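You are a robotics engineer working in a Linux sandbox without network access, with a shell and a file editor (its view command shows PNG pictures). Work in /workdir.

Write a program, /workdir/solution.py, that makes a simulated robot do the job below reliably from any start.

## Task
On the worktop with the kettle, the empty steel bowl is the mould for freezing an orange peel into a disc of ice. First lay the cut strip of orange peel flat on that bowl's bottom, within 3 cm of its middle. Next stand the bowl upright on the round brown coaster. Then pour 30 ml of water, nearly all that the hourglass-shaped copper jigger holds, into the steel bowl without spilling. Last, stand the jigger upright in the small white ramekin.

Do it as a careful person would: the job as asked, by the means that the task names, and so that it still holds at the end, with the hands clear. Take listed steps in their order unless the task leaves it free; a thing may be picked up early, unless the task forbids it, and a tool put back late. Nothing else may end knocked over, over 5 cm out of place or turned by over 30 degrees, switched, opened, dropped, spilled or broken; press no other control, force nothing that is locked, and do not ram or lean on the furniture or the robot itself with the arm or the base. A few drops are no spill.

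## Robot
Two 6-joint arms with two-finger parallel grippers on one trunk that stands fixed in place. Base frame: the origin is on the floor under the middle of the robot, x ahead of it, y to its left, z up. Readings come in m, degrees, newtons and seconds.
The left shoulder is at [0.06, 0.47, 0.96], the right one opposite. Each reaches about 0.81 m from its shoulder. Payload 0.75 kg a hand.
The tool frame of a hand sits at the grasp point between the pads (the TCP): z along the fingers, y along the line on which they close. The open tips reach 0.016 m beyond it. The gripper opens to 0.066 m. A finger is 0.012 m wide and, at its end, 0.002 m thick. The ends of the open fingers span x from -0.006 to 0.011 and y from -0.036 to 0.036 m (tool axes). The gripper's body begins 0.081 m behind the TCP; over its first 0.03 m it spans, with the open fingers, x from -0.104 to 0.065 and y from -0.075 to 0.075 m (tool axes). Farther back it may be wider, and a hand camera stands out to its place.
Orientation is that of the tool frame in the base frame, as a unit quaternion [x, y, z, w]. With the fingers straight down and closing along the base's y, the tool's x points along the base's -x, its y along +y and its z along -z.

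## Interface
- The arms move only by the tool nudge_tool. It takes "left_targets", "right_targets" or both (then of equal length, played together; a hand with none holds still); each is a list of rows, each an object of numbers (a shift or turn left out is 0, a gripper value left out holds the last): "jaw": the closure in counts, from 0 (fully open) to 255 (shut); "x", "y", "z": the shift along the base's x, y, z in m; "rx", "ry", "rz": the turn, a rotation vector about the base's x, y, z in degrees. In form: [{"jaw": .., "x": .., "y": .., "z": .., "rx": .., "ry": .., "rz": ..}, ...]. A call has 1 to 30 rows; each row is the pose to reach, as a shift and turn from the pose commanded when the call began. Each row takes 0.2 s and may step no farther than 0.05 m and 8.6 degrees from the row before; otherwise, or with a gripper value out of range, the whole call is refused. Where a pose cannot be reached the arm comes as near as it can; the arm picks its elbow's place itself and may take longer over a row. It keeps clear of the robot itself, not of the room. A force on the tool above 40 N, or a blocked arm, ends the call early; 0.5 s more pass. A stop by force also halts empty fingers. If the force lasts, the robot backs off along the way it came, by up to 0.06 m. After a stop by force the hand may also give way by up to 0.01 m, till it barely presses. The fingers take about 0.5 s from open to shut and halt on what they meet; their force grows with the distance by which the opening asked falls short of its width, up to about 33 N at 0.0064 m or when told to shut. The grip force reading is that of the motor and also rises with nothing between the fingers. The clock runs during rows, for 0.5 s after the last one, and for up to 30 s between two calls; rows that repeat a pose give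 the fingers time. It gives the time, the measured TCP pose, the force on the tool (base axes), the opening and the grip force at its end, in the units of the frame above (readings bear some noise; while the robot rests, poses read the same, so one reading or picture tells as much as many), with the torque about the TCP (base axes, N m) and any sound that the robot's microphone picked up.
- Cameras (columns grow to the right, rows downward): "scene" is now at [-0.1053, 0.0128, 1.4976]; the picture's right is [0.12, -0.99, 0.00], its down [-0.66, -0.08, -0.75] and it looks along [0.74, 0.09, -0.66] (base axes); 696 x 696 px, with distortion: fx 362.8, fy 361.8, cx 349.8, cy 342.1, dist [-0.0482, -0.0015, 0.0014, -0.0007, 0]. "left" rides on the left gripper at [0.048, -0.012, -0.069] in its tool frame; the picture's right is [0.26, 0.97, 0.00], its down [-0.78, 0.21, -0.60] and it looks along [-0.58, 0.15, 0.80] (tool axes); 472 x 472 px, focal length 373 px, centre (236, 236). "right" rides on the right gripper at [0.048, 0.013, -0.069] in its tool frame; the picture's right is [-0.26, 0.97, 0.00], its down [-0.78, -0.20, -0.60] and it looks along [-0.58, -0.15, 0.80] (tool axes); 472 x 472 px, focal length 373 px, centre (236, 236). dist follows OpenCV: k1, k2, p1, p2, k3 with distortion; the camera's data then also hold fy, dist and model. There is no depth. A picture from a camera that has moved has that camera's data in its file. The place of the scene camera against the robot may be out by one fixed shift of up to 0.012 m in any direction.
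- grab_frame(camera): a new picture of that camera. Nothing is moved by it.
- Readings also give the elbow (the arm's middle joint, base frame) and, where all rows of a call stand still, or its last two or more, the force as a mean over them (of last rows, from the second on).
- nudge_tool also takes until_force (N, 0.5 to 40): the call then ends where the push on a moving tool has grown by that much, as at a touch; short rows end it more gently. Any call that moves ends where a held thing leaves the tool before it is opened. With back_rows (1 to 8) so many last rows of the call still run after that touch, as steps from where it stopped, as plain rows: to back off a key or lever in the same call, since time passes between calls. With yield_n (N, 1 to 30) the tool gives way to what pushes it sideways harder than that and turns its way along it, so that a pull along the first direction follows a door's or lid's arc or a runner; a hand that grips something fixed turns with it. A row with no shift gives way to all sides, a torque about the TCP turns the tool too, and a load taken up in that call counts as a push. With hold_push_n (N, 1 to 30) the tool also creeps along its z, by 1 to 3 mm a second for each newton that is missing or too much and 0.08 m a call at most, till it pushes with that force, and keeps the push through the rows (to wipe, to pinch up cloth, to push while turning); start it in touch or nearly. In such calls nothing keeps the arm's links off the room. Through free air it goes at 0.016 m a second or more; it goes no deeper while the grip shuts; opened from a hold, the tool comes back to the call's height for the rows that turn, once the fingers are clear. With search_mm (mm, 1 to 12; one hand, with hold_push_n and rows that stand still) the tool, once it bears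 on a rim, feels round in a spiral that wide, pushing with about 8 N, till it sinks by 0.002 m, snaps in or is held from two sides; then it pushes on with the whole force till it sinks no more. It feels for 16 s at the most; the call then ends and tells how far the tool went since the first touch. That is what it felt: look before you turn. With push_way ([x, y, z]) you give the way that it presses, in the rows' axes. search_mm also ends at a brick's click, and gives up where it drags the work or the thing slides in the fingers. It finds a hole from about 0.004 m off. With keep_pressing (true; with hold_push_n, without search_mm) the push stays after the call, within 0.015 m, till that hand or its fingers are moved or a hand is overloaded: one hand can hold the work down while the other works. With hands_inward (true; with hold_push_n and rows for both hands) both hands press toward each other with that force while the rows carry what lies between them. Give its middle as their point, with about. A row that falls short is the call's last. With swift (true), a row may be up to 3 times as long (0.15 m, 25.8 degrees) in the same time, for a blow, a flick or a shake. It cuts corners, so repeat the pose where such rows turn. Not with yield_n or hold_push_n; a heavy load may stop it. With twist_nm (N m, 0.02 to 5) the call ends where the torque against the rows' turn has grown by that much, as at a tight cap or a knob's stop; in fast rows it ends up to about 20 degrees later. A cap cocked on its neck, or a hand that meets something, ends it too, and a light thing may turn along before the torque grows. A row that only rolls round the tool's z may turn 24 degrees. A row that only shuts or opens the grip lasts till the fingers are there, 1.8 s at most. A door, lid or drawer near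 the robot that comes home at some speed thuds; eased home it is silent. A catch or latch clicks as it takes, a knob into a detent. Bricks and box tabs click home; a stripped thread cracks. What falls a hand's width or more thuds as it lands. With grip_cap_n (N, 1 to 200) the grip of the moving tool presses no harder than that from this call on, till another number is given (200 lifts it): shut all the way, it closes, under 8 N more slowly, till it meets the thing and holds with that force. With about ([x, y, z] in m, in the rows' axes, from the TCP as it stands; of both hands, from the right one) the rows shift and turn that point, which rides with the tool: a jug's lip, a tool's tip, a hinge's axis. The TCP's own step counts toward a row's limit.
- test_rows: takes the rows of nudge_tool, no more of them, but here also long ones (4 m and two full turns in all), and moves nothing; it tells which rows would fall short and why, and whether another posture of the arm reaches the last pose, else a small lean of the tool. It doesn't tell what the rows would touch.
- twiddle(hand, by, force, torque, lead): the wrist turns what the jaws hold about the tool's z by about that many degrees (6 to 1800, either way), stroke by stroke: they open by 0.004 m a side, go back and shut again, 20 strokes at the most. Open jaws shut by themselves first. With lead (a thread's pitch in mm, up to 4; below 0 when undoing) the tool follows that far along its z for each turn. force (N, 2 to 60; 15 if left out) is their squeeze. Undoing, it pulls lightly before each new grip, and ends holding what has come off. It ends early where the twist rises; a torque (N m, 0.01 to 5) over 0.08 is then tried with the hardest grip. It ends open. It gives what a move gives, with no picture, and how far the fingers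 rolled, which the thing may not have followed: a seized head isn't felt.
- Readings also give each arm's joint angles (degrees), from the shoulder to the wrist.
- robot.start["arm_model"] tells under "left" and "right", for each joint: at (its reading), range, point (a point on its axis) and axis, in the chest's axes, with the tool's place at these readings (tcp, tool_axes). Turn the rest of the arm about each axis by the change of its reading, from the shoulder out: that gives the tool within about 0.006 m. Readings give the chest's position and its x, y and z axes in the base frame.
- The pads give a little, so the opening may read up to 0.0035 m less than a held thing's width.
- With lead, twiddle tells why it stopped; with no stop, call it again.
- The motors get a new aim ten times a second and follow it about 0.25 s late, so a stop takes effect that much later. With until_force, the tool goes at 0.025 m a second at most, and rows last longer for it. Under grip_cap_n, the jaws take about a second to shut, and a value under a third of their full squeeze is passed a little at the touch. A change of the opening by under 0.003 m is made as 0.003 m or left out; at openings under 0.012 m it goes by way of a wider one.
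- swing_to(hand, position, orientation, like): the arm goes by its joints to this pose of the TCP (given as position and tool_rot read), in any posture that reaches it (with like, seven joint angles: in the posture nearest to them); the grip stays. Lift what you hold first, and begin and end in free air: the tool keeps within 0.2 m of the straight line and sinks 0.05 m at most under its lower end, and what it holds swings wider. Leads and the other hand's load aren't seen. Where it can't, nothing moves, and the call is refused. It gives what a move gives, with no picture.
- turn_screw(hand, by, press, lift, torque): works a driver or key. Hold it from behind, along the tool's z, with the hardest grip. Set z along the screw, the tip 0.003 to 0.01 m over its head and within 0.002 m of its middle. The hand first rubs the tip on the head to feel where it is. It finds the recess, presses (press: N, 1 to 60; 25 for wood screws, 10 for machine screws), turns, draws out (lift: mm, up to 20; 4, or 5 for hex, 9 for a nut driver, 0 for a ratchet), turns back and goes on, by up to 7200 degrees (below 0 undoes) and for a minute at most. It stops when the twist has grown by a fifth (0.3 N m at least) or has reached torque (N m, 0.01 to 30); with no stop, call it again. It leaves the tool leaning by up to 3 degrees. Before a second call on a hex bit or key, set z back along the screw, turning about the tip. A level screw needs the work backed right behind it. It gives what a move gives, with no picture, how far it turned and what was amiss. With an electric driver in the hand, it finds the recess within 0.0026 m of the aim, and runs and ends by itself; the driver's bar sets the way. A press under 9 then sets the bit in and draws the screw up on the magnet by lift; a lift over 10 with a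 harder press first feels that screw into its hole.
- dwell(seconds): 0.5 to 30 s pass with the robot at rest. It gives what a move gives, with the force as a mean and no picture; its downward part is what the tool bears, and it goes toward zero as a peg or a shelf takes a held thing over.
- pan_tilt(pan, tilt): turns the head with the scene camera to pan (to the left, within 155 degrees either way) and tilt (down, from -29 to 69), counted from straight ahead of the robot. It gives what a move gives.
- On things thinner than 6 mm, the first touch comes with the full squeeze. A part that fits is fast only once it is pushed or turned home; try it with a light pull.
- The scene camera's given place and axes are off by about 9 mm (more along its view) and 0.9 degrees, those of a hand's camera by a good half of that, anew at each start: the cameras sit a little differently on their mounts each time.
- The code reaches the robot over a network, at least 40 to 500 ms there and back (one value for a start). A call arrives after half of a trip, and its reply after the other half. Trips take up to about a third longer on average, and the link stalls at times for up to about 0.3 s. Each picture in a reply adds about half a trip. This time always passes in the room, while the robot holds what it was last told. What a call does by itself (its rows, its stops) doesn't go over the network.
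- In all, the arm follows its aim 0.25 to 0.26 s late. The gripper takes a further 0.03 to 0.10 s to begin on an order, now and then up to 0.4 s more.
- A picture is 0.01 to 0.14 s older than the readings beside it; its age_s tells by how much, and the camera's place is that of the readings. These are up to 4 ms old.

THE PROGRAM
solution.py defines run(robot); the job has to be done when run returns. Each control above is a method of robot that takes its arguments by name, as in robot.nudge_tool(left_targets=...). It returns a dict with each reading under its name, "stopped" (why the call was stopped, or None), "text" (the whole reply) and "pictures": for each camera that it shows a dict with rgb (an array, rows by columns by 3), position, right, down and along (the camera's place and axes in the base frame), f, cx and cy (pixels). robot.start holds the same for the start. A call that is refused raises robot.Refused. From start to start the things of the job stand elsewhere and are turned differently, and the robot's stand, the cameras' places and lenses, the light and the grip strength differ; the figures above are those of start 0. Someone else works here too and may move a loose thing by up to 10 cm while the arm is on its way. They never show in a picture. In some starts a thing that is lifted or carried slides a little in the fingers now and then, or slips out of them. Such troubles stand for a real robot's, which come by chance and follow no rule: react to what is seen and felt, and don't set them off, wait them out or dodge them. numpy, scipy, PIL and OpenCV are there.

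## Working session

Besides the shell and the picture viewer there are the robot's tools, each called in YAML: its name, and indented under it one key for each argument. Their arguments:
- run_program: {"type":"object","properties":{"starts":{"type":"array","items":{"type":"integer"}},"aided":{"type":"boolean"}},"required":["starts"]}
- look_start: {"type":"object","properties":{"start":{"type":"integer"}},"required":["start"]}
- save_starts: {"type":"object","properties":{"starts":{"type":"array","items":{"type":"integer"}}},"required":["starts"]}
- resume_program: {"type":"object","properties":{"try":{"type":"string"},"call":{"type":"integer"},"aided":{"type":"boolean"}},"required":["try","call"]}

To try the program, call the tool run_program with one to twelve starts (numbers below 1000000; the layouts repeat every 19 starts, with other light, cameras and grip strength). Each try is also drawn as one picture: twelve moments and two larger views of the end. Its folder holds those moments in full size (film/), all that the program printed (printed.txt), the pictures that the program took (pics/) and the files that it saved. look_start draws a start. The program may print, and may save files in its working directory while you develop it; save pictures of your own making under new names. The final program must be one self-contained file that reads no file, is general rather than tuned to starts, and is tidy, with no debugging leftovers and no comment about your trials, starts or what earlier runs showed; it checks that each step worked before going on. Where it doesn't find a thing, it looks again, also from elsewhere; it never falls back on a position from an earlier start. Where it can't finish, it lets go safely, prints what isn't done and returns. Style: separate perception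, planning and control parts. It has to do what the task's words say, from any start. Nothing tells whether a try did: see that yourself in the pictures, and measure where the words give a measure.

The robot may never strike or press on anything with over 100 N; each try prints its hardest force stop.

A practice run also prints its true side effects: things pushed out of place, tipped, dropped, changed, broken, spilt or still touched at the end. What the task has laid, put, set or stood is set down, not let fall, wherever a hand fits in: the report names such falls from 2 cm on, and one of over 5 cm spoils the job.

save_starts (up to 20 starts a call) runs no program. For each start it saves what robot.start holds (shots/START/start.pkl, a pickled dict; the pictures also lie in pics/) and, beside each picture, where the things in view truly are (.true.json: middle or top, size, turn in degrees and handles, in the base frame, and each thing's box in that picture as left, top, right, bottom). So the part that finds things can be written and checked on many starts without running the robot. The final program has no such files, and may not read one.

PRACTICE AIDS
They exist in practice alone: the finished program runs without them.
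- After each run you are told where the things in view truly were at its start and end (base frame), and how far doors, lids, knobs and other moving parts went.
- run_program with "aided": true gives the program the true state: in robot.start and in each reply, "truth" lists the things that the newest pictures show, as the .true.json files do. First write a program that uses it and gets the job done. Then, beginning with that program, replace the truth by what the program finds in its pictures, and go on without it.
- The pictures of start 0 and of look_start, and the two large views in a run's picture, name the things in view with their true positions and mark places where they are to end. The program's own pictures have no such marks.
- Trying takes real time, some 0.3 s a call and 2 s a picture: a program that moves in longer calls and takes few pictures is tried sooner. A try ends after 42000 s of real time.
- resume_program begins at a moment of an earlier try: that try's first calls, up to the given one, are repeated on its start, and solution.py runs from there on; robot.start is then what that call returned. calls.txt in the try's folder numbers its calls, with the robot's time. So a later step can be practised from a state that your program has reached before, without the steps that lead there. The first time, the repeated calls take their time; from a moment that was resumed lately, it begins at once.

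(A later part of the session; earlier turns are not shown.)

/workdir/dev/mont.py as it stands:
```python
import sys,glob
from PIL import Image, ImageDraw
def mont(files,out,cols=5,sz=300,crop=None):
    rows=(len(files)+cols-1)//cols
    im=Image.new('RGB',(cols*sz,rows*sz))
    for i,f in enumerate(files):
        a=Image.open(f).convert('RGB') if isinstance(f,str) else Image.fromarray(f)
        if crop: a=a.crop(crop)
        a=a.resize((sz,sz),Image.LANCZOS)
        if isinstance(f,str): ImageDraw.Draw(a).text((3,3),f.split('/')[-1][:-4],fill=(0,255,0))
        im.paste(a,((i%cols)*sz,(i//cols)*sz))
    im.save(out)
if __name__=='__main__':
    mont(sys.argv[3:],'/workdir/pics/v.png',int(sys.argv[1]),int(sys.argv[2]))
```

```bash
cd /workdir && cat src/c_world.py src/a_head.py
```

```text
# ======================================================================================================
# Perception: what is known of the things, the cameras and the joints
# ======================================================================================================

THINGS = ("peel", "bowl", "coaster", "jigger", "ramekin")
JOINT_SLOP = np.array([0.12, 0.2, 0.2, 0.5, 0.5, 0.6])      # share of a joint's error that varies with posture
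Load = namedtuple("Load", "name pose")                      # a held thing and its pose in the tool frame


class World:
    """A Kalman filter over the errors of cameras and joints and the places of the things."""

    def __init__(self):
        spreads = {"room": [1.0], "scene camera": [0.012] * 3 + [1.0] * 3}
        for side in SHOULDERS:
            spreads[side + " camera"] = [0.007] * 3 + [0.55] * 3
            spreads[side + " joints"] = [0.7, 0.8, 0.8, 2, 2, 3]
            spreads[side + " slop"] = list(JOINT_SLOP)
        spreads.update({name: [1.0, 1.0] for name in THINGS})
        ends = np.cumsum([len(spread) for spread in spreads.values()])
        self.slots = {key: np.arange(end - len(spreads[key]), end) for key, end in zip(spreads, ends)}
        self.state = np.zeros(ends[-1])
        self.covariance = np.diag(np.concatenate(list(spreads.values())) ** 2)
        self.known = set()          # things whose place on the worktop is known
        self.fixtures = {}          # other obstacles, as (foot, radius, height)
        self.loads = {side: None for side in SHOULDERS}
        self.peel_axis, self.peel_width = 0.0, 0.0

    def foot(self, name, state=None):
        return at_height((self.state if state is None else state)[self.slots[name]], self.floor_under(name))

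    def floor_under(self, name):
        bearers = {"peel": ("bowl", "coaster"), "bowl": ("coaster",), "jigger": ("ramekin", "coaster")}
        for bearer in bearers.get(name, ()):
            apart = gap(self.state[self.slots[name]], self.state[self.slots[bearer]])
            if bearer in self.known and apart < SHAPES[bearer].radius:
                return self.floor_under(bearer) + FLOORS[bearer]
        return TOP

    def put(self, name, place, spread):
        self._blur(name, 0, spread)
        self.state[self.slots[name]] = place[:2]
        self.known.add(name)

    def joint_errors(self, side, state=None):
        state = self.state if state is None else state
        return state[self.slots[side + " joints"]] + state[self.slots[side + " slop"]]

    def arm_moved(self, side, degrees):
        keep = np.exp(-degrees / 40)
        self._blur(side + " slop", keep, JOINT_SLOP * np.sqrt(1 - keep ** 2))

    def head_moved(self):
        self._blur("scene camera", 1, [0.005] * 3 + [0.5] * 3)

    def _blur(self, key, keep, spread):
        slot = self.slots[key]
        self.state[slot] *= keep
        self.covariance[slot] *= keep
        self.covariance[:, slot] *= keep
        self.covariance[slot, slot] += np.square(spread)

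    def _slopes(self, keys, function, state):
        value = function(state)
        slopes = np.zeros((len(value), len(state)))
        for index in np.concatenate([self.slots[key] for key in keys]):
            nudged = state.copy()
            nudged[index] += 1e-4
            slopes[:, index] = (function(nudged) - value) / 1e-4
        return value, slopes

    def foresee(self, keys, function):
        """Value and covariance of a function of the state that depends on these slots."""
        value, slopes = self._slopes(keys, function, self.state)
        return value, slopes @ self.covariance @ slopes.T

    def surprise(self, keys, misses):
        value, spread = self.foresee(keys, misses)
        return float(np.sqrt(value @ np.linalg.solve(spread + np.eye(len(value)), value)))

    def correct(self, keys, misses, softness=(None, None)):
        """Takes in a measurement; misses(state) is counted in its standard deviations.

        There is one pass for each softness: the size from which on a miss counts as an outlier.
        """
        state = self.state
        for soft in softness:
            value, slopes = self._slopes(keys, misses, state)
            noise = np.ones(len(value)) if soft is None else 1 + (value / soft) ** 2
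            spread = slopes @ self.covariance @ slopes.T + np.diag(noise)
            gain = np.linalg.solve(spread, slopes @ self.covariance).T
            state = self.state + gain @ (slopes @ (state - self.state) - value)
        covariance = self.covariance - gain @ slopes @ self.covariance
        self.state, self.covariance = state, (covariance + covariance.T) / 2


class View:
    """A picture that is tied to the World: it is posed by the World's state and corrects it."""

    WORKTOP = [(x, y) for x in (0.33, 0.53, 0.73) for y in (-0.4, -0.2, 0.0, 0.2, 0.4)]

    def __init__(self, picture, world, camera, mount):
        self.picture, self.world, self.camera, self.mount = picture, world, camera, mount
        self.carrier = picture.camera @ mount.inverse()
        self.keys = [camera + " camera"]
        if camera in SHOULDERS:
            self.keys += [camera + " joints", camera + " slop"]
            self.joints = joints_for(camera, self.carrier)
        self.sightings = {}
        self.repose()

    def mount_at(self, state):
        error = state[self.world.slots[self.camera + " camera"]]
        return Pose(error[:3], turn(error[3:])) @ self.mount

    def camera_at(self, state):
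        if self.camera not in SHOULDERS:
            return self.carrier @ self.mount_at(state)
        return tool_pose(self.camera, self.joints + self.world.joint_errors(self.camera, state)) @ self.mount_at(state)

    def repose(self):
        self.picture.camera = self.camera_at(self.world.state)

    def hide(self, points, margin):
        if self.picture.camera.to_inner(points)[:, 2].min() > 0.005:
            self.picture.hide(self.picture.project(points), margin)

    def use_fingers(self, width):
        """Corrects the hand camera's mount by where the fingers show; tells whether they were found."""
        mount = self.picture.camera = self.mount_at(self.world.state)
        shift = locate_fingers(self.picture, width)
        if shift is not None:
            seen = mount.to_inner(shift)

            def misses(state):
                return (self.mount_at(state).to_inner(np.zeros(3)) - seen) / 0.001

            if self.world.surprise(self.keys[:1], misses) < 5:
                self.world.correct(self.keys[:1], misses)
        self.repose()
        return shift is not None

    def use_straight_edges(self):
        """Corrects the camera's turn by the edges that run along the room's axes."""
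        normals, mids, lengths = straight_edges(self.picture)
        keys = self.keys + ["room"]

        def slants(state):
            axes = about_z(state[self.world.slots["room"][0]]) @ self.camera_at(state).R
            return normals @ axes.T / np.sqrt(1.05 - (mids @ axes.T) ** 2)

        if len(lengths) < 2:
            return
        slant, spread = self.world.foresee(keys, lambda state: slants(state).ravel())
        noise = 0.004 + 0.35 / lengths
        doubt = np.sqrt(np.diag(spread)).reshape(-1, 3)
        off = np.abs(slant).reshape(-1, 3) / np.hypot(doubt, noise[:, None])
        rows = np.flatnonzero((off.min(1) < 3) & (np.sort(off, axis=1)[:, 1] > 3))
        axes = off.argmin(1)[rows]
        if len(rows) >= 2 and (len(rows) >= 6 or doubt[rows, axes].max() < 0.025):
            noise = noise[rows] * np.sqrt(np.maximum(1, np.bincount(axes)[axes] / 10))
            self.world.correct(keys, lambda state: slants(state)[rows, axes] / noise, (4, 2, 1, 1))
            self.repose()

    def _points(self, name):
        foot = self.world.foot(name)
        return foot + (Shape.circle(0.005, 0.03, 8) if name == "peel" else SHAPES[name].surface())

    def _share_shown(self, name):
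        points = self._points(name)
        return (self.picture.shows(self.picture.project(points))
                & (self.picture.camera.to_inner(points)[:, 2] > 0.02)).mean()

    def _measure(self, name, feet, reach, lifts, least):
        """A point of the thing as (its place, its height over the foot, its covariance), or None."""
        if name == "peel":
            patch = find_peel(self.picture, feet[0] + UP * 0.005, reach if len(feet) == 1 else 0.6)
            if not (patch and patch.whole):
                return None
            way = patch.middle - self.picture.camera.p
            if self.camera in SHOULDERS or name not in self.world.known:
                self.world.peel_axis, self.world.peel_width = long_axis(patch.outline)
            return patch.middle, 0.005, np.outer(way, way) * 0.2 ** 2 + np.eye(3) * 0.0015 ** 2
        found = find_shape(self.picture, SHAPES[name], feet, reach, lifts)
        if not found or found[1] < least or found[0].quality < 0.3 or found[0].share < 0.2:
            return None
        seen = self.sightings[name] = found[0]
        if any(gap(seen.pose.p, foot) < radius for foot, radius, _ in self.world.fixtures.values()):
            return None
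        return seen.pose.to_outer(UP * seen.middle), seen.middle, seen.covariance

    def _take_in(self, name, point, height, covariance):
        camera, keys = self.picture.camera, self.keys + [name]
        seen = camera.to_inner(point)
        covariance = (camera.R.T @ covariance @ camera.R + np.outer(seen, seen) * 0.012 ** 2
                      + np.eye(3) * (0.0007 + 0.002 * seen[2]) ** 2)
        whiten = np.linalg.inv(np.linalg.cholesky(covariance))

        def misses(state):
            return whiten @ (self.camera_at(state).to_inner(self.world.foot(name, state) + UP * height) - seen)

        if name not in self.world.known or self.world.surprise(keys, misses) > 4:
            self.world.put(name, point, 0.1)
            if self.world.surprise(keys, misses) > 3:
                whiten = whiten / self.world.surprise(keys, misses)
        self.world.correct(keys, misses)
        self.repose()

    def _spot(self, name, wanted):
        """Looks for one thing: at its place, then round about, and on the whole worktop if it is lost."""
        found = None
        if name in self.world.known:
            foot, shown = self.world.foot(name), self._share_shown(name)
            _, spread = self.world.foresee(self.keys + [name],
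                                           lambda state: self.camera_at(state).to_inner(self.world.foot(name, state)))
            reach = np.clip(2.5 * np.sqrt(np.trace(spread)), 0.012, 0.05)
            lifts = np.arange(-1, 1.1, 0.5) * reach / 2 if reach > 0.02 else (0.0,)
            if shown > 0.15:
                found = self._measure(name, [foot], reach + 0.01 * (name == "peel"), lifts, 0.1)
            if not found and (wanted or shown > 0.7):
                found = self._measure(name, [foot], 0.125, (0.0,), 0.2)
        elif wanted:
            feet = sorted((at_height(spot, TOP) for spot in self.WORKTOP), key=lambda foot: gap(foot, (0.5, 0)))
            found = self._measure(name, feet, 0.1, (-0.01, 0.01), 0.17)
        if found:
            self._take_in(name, *found)
        return bool(found)

    def spot_things(self, wanted):
        """Takes in all things that show, the nearest first, and returns their names."""
        def distance(name):
            if name not in self.world.known:
                return 10
            top = self._points(name)[:, 2].max()
            nested = 0.06 * (name in ("peel", "jigger"))
            return np.linalg.norm(at_height(self.world.foot(name), top) - self.picture.camera.p) - nested

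        seen = set()
        for name in sorted(THINGS, key=distance):
            if self._spot(name, name in wanted):
                seen.add(name)
                if name != "peel":
                    self.hide(self._points(name), 1)
        return seen

    def spot_fixtures(self):
        feet = [at_height(spot, TOP) for spot in self.WORKTOP + [(0.53, -0.6), (0.73, -0.6)]]
        kettle = find_shape(self.picture, SHAPES["kettle"], feet, 0.1)
        if kettle and kettle[1] > 0.08:
            self.world.fixtures["kettle"] = (kettle[0].pose.p, 0.11, 0.25)
        fruit = [patch.middle for area, patch in find_patches(self.picture, "fruit", TOP + 0.06)
                 if area > 0.004 and np.linalg.norm(patch.middle[:2]) < 1.1]
        if fruit:
            self.world.fixtures["fruit"] = (at_height(fruit[0], TOP), 0.115, 0.09)


class Eyes:
    """Takes pictures and brings the World up to date with them."""

    def __init__(self, link, world):
        self.link, self.world = link, world
        self.mounts = {}
        self.finger_checks = {side: 0 for side in SHOULDERS}

    def view(self, camera):
        """A new View in which the robot and what it holds are marked as hidden."""
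        picture = Picture(self.link.picture(camera))
        if camera not in SHOULDERS:
            view = View(picture, self.world, camera, Pose(np.zeros(3), picture.camera.R))
            for side in SHOULDERS:
                elbow, wrist, tool = arm_chain(side, self.true_joints(side))
                for part in [link_points(SHOULDERS[side], elbow), link_points(elbow, wrist)]:
                    view.hide(part, 2)
                for part in GRIPPER_PARTS:
                    view.hide(tool.to_outer(part), 2)
        else:
            if camera not in self.mounts:
                self.mounts[camera] = self.link.pose(camera).inverse() @ picture.camera
            view = View(picture, self.world, camera, self.mounts[camera])
            if self.finger_checks[camera] < 3 and self.link.width(camera) > 0.045 and not self.world.loads[camera]:
                self.finger_checks[camera] += view.use_fingers(self.link.width(camera))
        for side in [camera] if camera in SHOULDERS else SHOULDERS:
            tool = tool_pose(side, self.true_joints(side))
            for finger in (-1, 1):
                view.hide(tool.to_outer(finger_corners(self.link.width(side), finger)), 6 if side == camera else 2)
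        return view

    def true_joints(self, side):
        return joints_for(side, self.link.pose(side)) + self.world.joint_errors(side)

    def look(self, camera, *wanted):
        """Looks at all things, and harder for the wanted ones; returns the View and the names of those seen."""
        view = self.view(camera)
        for side, load in self.world.loads.items():
            if load and camera in (side, "scene"):
                self._check_load(view, side, load)
        if camera not in SHOULDERS:
            view.use_straight_edges()
        seen = view.spot_things(wanted)
        if camera in SHOULDERS:
            view.use_straight_edges()
        return view, seen

    def peel_between_fingers(self, side):
        picture = self.view(side).picture
        spots = box_points((0.008, 0.034), (-0.015, 0.015), (TIP - 0.006, TIP + 0.006))
        pixels = picture.project(tool_pose(side, self.true_joints(side)).to_outer(spots))
        return picture.look_up(np.maximum(picture.materials["peel"], picture.materials["fruit"]), pixels).mean() > 0.15

    def _check_load(self, view, side, load):
        """Follows a held thing that has slid in the fingers, and marks it as hidden."""
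        tool = tool_pose(side, self.true_joints(side))
        if load.name == "peel":
            view.hide((tool @ load.pose).to_outer(box_points((-0.035, 0.035), (-0.025, 0.025), (0, 0.01))), 3)
            return
        shape, pose = SHAPES[load.name], tool @ load.pose
        if load.name == "jigger" and view.camera == side:
            seen = fit_shape(view.picture, shape, pose, [0.003] * 3 + [3, 5], 0.004)
            if seen and seen.quality > 0.2:
                pose = seen.pose
                self.world.loads[side] = Load(load.name, tool.inverse() @ pose)
        view.hide(pose.to_outer(shape.surface()), 3)


"""Peel into the steel bowl, bowl onto the coaster, 30 ml from the jigger into the bowl, jigger into the ramekin.

The left hand moves the peel and the bowl, the right hand works the jigger.  Lengths are in m, angles in
degrees, positions in the base frame, unless a name or a docstring says otherwise.

Parts:  geometry -> perception (Picture, Shape, World) -> planning (Kinematics, Room, plan_*)
        -> control (Arm) -> the job (Job).
"""
import itertools
from collections import namedtuple

import cv2
import numpy as np
from scipy.ndimage import gaussian_filter1d, map_coordinates, maximum_filter
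from scipy.optimize import least_squares
from scipy.spatial.transform import Rotation

TOP = 0.91              # height of the worktop
UP = np.array([0.0, 0.0, 1.0])
OPEN = 0.066            # widest opening of a gripper
TIP = 0.016             # the fingertips reach this far beyond the TCP


class Trouble(Exception):
    """A step cannot be finished."""


# ======================================================================================================
# Geometry
# ======================================================================================================

def unit(v):
    v = np.asarray(v, float)
    return v / np.maximum(np.linalg.norm(v, axis=-1, keepdims=True), 1e-12)


def turn(rotvec):
    """Rotation matrix of a rotation vector in degrees."""
    return Rotation.from_rotvec(rotvec, degrees=True).as_matrix()


def rotvec(matrix):
    return Rotation.from_matrix(matrix).as_rotvec(degrees=True)


def heading(v):
    return np.degrees(np.arctan2(v[1], v[0]))


def level(azimuth):
    """Level unit vector with that heading."""
    return np.array([np.cos(np.radians(azimuth)), np.sin(np.radians(azimuth)), 0.0])


def at_height(point, z):
    return np.array([point[0], point[1], z])


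def gap(a, b):
    """Level distance of two points."""
    return float(np.hypot(a[0] - b[0], a[1] - b[1]))


def angle_between(a, b):
    return float(np.degrees(np.arccos(np.clip(unit(a) @ unit(b), -1, 1))))


def aligning(a, b):
    """The smallest rotation that takes direction a to direction b."""
    return turn(unit(np.cross(a, b)) * angle_between(a, b))


def pointing(azimuth, pitch):
    """Tool axes with the fingers along `azimuth`, `pitch` below level, and closing level."""
    return about_z(azimuth) @ about_y(90 + pitch)


class Pose(namedtuple("Pose", "p R")):
    """A place p and axes R (as columns)."""

    def __matmul__(self, other):
        return Pose(self.p + self.R @ other.p, self.R @ other.R)

    def inverse(self):
        return Pose(-self.R.T @ self.p, self.R.T)

    def to_outer(self, points):
        return np.asarray(points) @ self.R.T + self.p

    def to_inner(self, points):
        return (np.asarray(points) - self.p) @ self.R

    def shifted(self, by):
        return Pose(self.p + by, self.R)

    def towards(self, other, part):
        return Pose(self.p + (other.p - self.p) * part, turn(rotvec(other.R @ self.R.T) * part) @ self.R)

    def apart(self, other):
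        """Distance and angle to another pose."""
        return np.linalg.norm(other.p - self.p), np.linalg.norm(rotvec(other.R @ self.R.T))


def standing(foot):
    return Pose(np.asarray(foot, float), np.eye(3))


# ======================================================================================================
# The robot's build
# ======================================================================================================

SHOULDERS = {"left": np.array([0.06, 0.47, 0.96]), "right": np.array([0.06, -0.47, 0.96])}
UPPER_ARM, FOREARM, HAND, ELBOW_SET = 0.3059, 0.3, 0.1997, 11.27
JOINT_RANGE = np.array([[-170, 170], [-100, 66], [28, 172], [-168, 168], [13, 123], [-170, 170]])


def about_y(angle):
    c, s = np.cos(np.radians(angle)), np.sin(np.radians(angle))
    return np.array([[c, 0, s], [0, 1, 0], [-s, 0, c]])


def about_z(angle):
    c, s = np.cos(np.radians(angle)), np.sin(np.radians(angle))
    return np.array([[c, -s, 0], [s, c, 0], [0, 0, 1]])


def arm_chain(side, q):
    """Elbow, wrist and tool pose at the six joint angles q."""
    swing = about_z(q[0])
    forearm = swing @ about_y(q[1] + q[2])
    tool = forearm @ about_z(q[3]) @ about_y(q[4]) @ about_z(q[5])
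    elbow = SHOULDERS[side] + UPPER_ARM * (swing @ about_y(q[1] + ELBOW_SET))[:, 2]
    wrist = elbow + FOREARM * forearm[:, 2]
    return elbow, wrist, Pose(wrist + HAND * tool[:, 2], tool)


def tool_pose(side, q):
    return arm_chain(side, q)[2]


def joints_for(side, pose):
    """Joint angles with the elbow up; they lie outside JOINT_RANGE if the pose is out of reach."""
    wrist = pose.p - HAND * pose.R[:, 2] - SHOULDERS[side]
    bend = np.arccos(np.clip((wrist @ wrist - UPPER_ARM ** 2 - FOREARM ** 2) / (2 * UPPER_ARM * FOREARM), -1, 1))
    lean = (np.arctan2(np.hypot(*wrist[:2]), wrist[2])
            - np.arctan2(FOREARM * np.sin(bend), UPPER_ARM + FOREARM * np.cos(bend)))
    swing, lean, bend = heading(wrist), np.degrees(lean), np.degrees(bend)
    rest = (about_z(swing) @ about_y(lean + bend)).T @ pose.R
    roll = heading(rest[:, 2])
    rest = about_z(-roll) @ rest
    return np.array([swing, lean - ELBOW_SET, bend + ELBOW_SET, roll,
                     heading([rest[2, 2], rest[0, 2]]), heading([rest[1, 1], rest[1, 0]])])


def joint_room(q):
    """Least angle by which the joints stay inside their range."""
    return float(np.minimum(q - JOINT_RANGE[:, 0], JOINT_RANGE[:, 1] - q).min())


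def box_points(*ranges):
    return np.array(list(itertools.product(*(np.linspace(a, b, int((b - a) / 0.025) + 2) for a, b in ranges))))


GRIPPER_PARTS = [box_points((-0.03, 0.03), (-0.075, 0.075), (-0.111, -0.081)),      # rail
                 box_points((0.03, 0.068), (-0.033, 0.033), (-0.111, -0.062)),      # camera
                 box_points((-0.104, -0.03), (-0.03, 0.03), (-0.125, -0.081)),      # bracket
                 box_points((-0.04, 0.04), (-0.04, 0.04), (-0.21, -0.111))]         # motor


def finger_corners(width, side):
    """Corners of one finger in the tool frame: four at its tip, then four at its root."""
    inner = side * width / 2
    tip = [(x, inner + side * t, TIP) for x in (0.0075, -0.002) for t in (0, 0.002)]
    root = [(0.0205, inner, -0.05), (0.0205, inner + side * 0.0305, -0.05),
            (-0.0164, inner, -0.05), (-0.0164, inner + side * 0.0305, -0.05)]
    return np.array(tip + root)


def finger_points(width):
    fingers = [finger_corners(width, side) for side in (-1, 1)]
    return np.vstack([c[:4] + (c[4:] - c[:4]) * part for c in fingers for part in np.linspace(0, 1.25, 8)])


def link_points(start, end):
    """Points that wrap one link of an arm."""
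    corners = 0.028 * np.array(list(itertools.product((-1, 1), repeat=3)))
    return (np.linspace(start, end, 7)[:, None] + corners).reshape(-1, 3)
```

```bash
cd /workdir && cat dev/hooks.py dev/x1.py build.sh dev/lib.py; ls runs runs/012_start12; sed -n 140,216p runs/012_start12/calls.txt | cut -c1-160
```

```text
# ---------------- development hooks ----------------
import pickle, copy, time as _time, traceback
_N = {'bowl': 'steel cube bowl', 'coaster': 'coaster', 'ramekin': 'ramekin', 'jigger': 'tall copper jigger', 'peel': 'orange peel'}
_S = dict(truth={}, calls=0, looks=[], moves=[], job=None)
_LOG = open('dev.txt', 'w')
def _p(*a):
    print('[%d %.0fs]' % (_S['calls'], _S['job'].link.readings['time']), *a, file=_LOG); _LOG.flush()
def _mm(v): return '(' + ' '.join('%.0f' % x for x in np.asarray(v) * 1000) + ')'
def _f1(v): return '(' + ' '.join('%.1f' % x for x in v) + ')'
_call = Link.call
def _call2(self, control, **kw):
    _S['calls'] += 1
    r = _call(self, control, **kw)
    for t in r.get('truth', []): _S['truth'][t['name']] = dict(t, at=_S['calls'])
    if r.get('stopped') or any('reach' in k or 'sound' in k or 'heard' in k for k in r): _p('!!!', r['text'][:300].replace('\n', ' | '))
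    if control == 'grab_frame': _S['pic'] = r['pictures'][kw['camera']]
    if control == 'nudge_tool':
        a = _S['job'].arms['left' if 'left_targets' in kw else 'right']
        _S['moves'].append((_S['calls'], a.side, a.aim.copy(), a.lead.copy(), joints_for(a.side, self.pose(a.side)), r[a.side + '_ft_force'], r[a.side + '_width']))
    return r
Link.call = _call2
_find = find_shape
def find_shape(picture, shape, feet, reach, lifts=(0.0,)):
    r = _find(picture, shape, feet, reach, lifts)
    _S.setdefault('finds', []).append('%s%s%s' % ([k for k in SHAPES if SHAPES[k] is shape][0][0], 'W' if reach > 0.06 else '', ':%.2f/%.2f/%.2f' % (r[1], r[0].quality, r[0].share) if r else ':-'))
    return r
_put = World.put
def _put2(self, name, place, spread):
    _p('   put', name, np.round(place, 3), 'was', self.foot(name).round(3) if name in self.known else None); _put(self, name, place, spread)
World.put = _put2
_look = Eyes.look
def _look2(self, camera, *wanted):
    _S['finds'] = []; w = self.world
    pre = dict(world=copy.deepcopy(w.__dict__), mounts=dict(self.mounts), checks=dict(self.finger_checks), readings={k: v for k, v in self.link.readings.items() if k not in ('pictures', 'text')})
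    before = {s: tool_pose(s, self.true_joints(s)) for s in SHOULDERS}
    v, seen = _look(self, camera, *wanted)
    _S['looks'].append(dict(pre, call=_S['calls'], camera=camera, wanted=wanted, pic=_S['pic'], truth=dict(_S['truth'])))
    s = ' '.join(n[0] + _mm((w.foot(n) - _S['truth'][_N[n]]['centre'])[:2]) if _N[n] in _S['truth'] else n[0] for n in THINGS if n in seen)
    if camera != 'scene':
        now = tool_pose(camera, self.true_joints(camera))
        s += ' | d' + _mm(now.p - before[camera].p) + _f1(rotvec(now.R @ before[camera].R.T)) + ' je' + _f1(w.joint_errors(camera))
    for side, load in w.loads.items():
        if load:
            P = tool_pose(side, self.true_joints(side)) @ load.pose; t = _S['truth'].get(_N[load.name])
            mid = P.to_outer(UP * (SHAPES[load.name].height / 2 if load.name != 'peel' else 0.004))
            s += ' | held tilt %.1f' % angle_between(P.R[:, 2], UP) + (' true %s err %s' % (t.get('tilt'), _mm(mid - t['centre'])) if t and t['at'] == _S['calls'] else '')
    _p('look', camera, wanted, s, '|', ' '.join(_S['finds']))
    return v, seen
Eyes.look = _look2
def _wrap(cls, name, after=None):
    f = getattr(cls, name)
    def g(self, *a, **k):
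        if after is None: _p('>>', name)
        r = f(self, *a, **k)
        if after: after(self, r, *a, **k)
        return r
    setattr(cls, name, g)
for _n in ('survey', 'lay_peel', 'pick_peel', 'stand_bowl', 'pick_bowl', 'pour_water', 'pick_jigger', 'stand_jigger', 'recover', 'put_back', 'find', 'let_go'): _wrap(Job, _n)
_wrap(Arm, 'glide', lambda s, r, goal, *a, **k: _p('   glide', s.side, goal.p.round(3), 'err', _mm(s.pose.p - goal.p), '%.1f' % s.pose.apart(goal)[1]))
_wrap(Arm, 'travel', lambda s, r, goal, *a, **k: _p('   travel', s.side, goal.p.round(3), 'err', _mm(s.pose.p - goal.p), 'q', s.joints.round()))
_wrap(Arm, 'lower', lambda s, r, goal, *a, **k: _p('   lower', r, 'err', _mm(s.pose.p - goal.p)))
_wrap(Arm, 'set_jaws', lambda s, r, *a, **k: _p('   jaws', a, s.width, s.link.readings[s.side + '_gripper_force']))
_wrap(Job, 'measure_water', lambda s, r, *a: (_p('WATER', r), print('water', r)))
_wh = water_height
def water_height(*a):
    r = _wh(*a); _p('   water height', r); return r
_print = print
def run(robot):
    job = _S['job'] = Job(robot)
    global print
    def print(*a, **k):
        _print(*a, **k)
        if 'file' not in k: _p('PRINT', *a)
    try: job.run()
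    except Exception: _print(traceback.format_exc()[-1500:])
    _print('calls', _S['calls'], 'time', job.link.readings['time'], 'tilt', job.pour_tilt)
    pickle.dump(dict(looks=[{k: _plain(v) for k, v in l.items()} for l in _S['looks']], moves=_S['moves']), open('looks.pkl', 'wb'))
def _plain(v):
    if isinstance(v, Pose): return ('Pose', v.p, v.R)
    if isinstance(v, Load): return ('Load', v.name, _plain(v.pose))
    if isinstance(v, dict): return {k: _plain(x) for k, x in v.items()}
    return v

def run(robot):
    link, world = Link(robot), World(); arm = Arm(link, world, 'left')
    def show(tag, pic=True):
        r = link.call('grab_frame', camera='left'); t = [t for t in r['truth'] if t['name'] == 'orange peel']
        print(tag, arm.pose.p.round(4), 'w', arm.width, link.readings['left_gripper_force'], t and (t[0]['centre'], [c[2] for c in t[0]['corners']], t[0]['top_z']))
    show('closed')
    link.call('dwell', seconds=2); show('dwell')
    p = arm.pose
    for k in range(1, 7):
        arm._pass_through([joints_for('left', p.shifted(UP * 0.004 * k))]); show(k)
#!/bin/bash
cd /workdir
cat src/[a-f]_*.py > solution.py
[ "$1" = dev ] && cat dev/hooks.py >> solution.py
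python3 -c "compile(open('solution.py').read(),'s','exec')"
import sys, os, pickle, glob, json, time
for _f in sorted(glob.glob('/workdir/src/[a-f]_*.py')): exec(compile(open(_f).read(), _f, 'exec'))
from mont import mont
NAMES = {'bowl': 'steel cube bowl', 'coaster': 'coaster', 'ramekin': 'ramekin', 'jigger': 'tall copper jigger', 'peel': 'orange peel'}
def load(run): return pickle.load(open(f'/workdir/runs/{run}/log.pkl', 'rb'))['log']
def read_pose(r, k): return Pose(np.array(r[k + '_position']), Rotation.from_quat(r[k + '_tool_rot']).as_matrix())
def draw(im, pic, shape, pose, col=(0, 255, 0), z=1):
    pts, _ = shape.outline(pose.to_inner(pic.camera.p), 0.1 * shape.radius)
    for u in pic.project(pose.to_outer(pts)):
        if np.abs(u).max() < 5000: cv2.circle(im, tuple((((u + .5) * z - .5) * 16).astype(int)), 14, col, -1, cv2.LINE_AA, 4)
runs:
002_start0
003_start0
003_start12
003_start14
004_start12
005_start12
006_start12
006_start15
006_start18
006_start9
007_start12
008_start12
009_start12
010_start12
011_start12
012_start12

runs/012_start12:
calls.txt
dev.txt
film
film.png
looks.pkl
pics
printed.txt
solution.py
140 173.7 s nudge_tool
141 174.9 s nudge_tool
142 176.0 s nudge_tool
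143 176.2 s grab_frame
144 178.6 s nudge_tool
145 181.0 s nudge_tool
146 183.1 s nudge_tool
147 185.2 s nudge_tool
148 186.1 s nudge_tool
149 186.3 s grab_frame
150 186.7 s grab_frame
151 188.5 s nudge_tool
152 190.0 s nudge_tool
153 191.3 s nudge_tool
154 191.5 s grab_frame
155 191.9 s grab_frame
156 194.0 s nudge_tool
157 195.7 s nudge_tool
158 197.5 s nudge_tool
159 199.3 s nudge_tool
160 200.9 s nudge_tool
161 202.6 s nudge_tool
162 204.3 s nudge_tool
163 204.5 s grab_frame
164 206.2 s nudge_tool
165 207.7 s nudge_tool
166 207.8 s grab_frame
167 209.7 s nudge_tool
168 211.2 s nudge_tool
169 214.8 s dwell
170 216.5 s nudge_tool
171 218.2 s nudge_tool
172 219.9 s nudge_tool
173 221.6 s nudge_tool
174 223.3 s nudge_tool
175 224.8 s nudge_tool
176 226.2 s nudge_tool
177 228.4 s nudge_tool
178 230.2 s nudge_tool
179 232.1 s nudge_tool
180 232.3 s grab_frame
181 232.7 s grab_frame
182 234.5 s nudge_tool
183 236.0 s nudge_tool
184 237.3 s nudge_tool
185 237.5 s grab_frame
186 238.0 s grab_frame
187 239.5 s nudge_tool
188 240.4 s nudge_tool
189 241.3 s nudge_tool
190 242.2 s nudge_tool
191 243.2 s nudge_tool
192 244.1 s nudge_tool
193 244.9 s nudge_tool
194 245.8 s nudge_tool
195 246.7 s nudge_tool
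196 247.6 s nudge_tool
197 248.5 s nudge_tool
198 249.4 s nudge_tool
199 250.3 s nudge_tool
200 251.2 s nudge_tool
201 252.0 s nudge_tool
202 252.9 s nudge_tool
203 253.8 s nudge_tool
204 254.7 s nudge_tool
205 255.6 s nudge_tool
206 258.1 s nudge_tool
207 259.1 s nudge_tool
208 260.0 s nudge_tool
209 261.5 s nudge_tool
210 263.0 s nudge_tool
211 264.3 s nudge_tool
212 264.5 s grab_frame
213 266.9 s nudge_tool
214 268.9 s nudge_tool
215 270.7 s nudge_tool
216 270.9 s grab_frame
```

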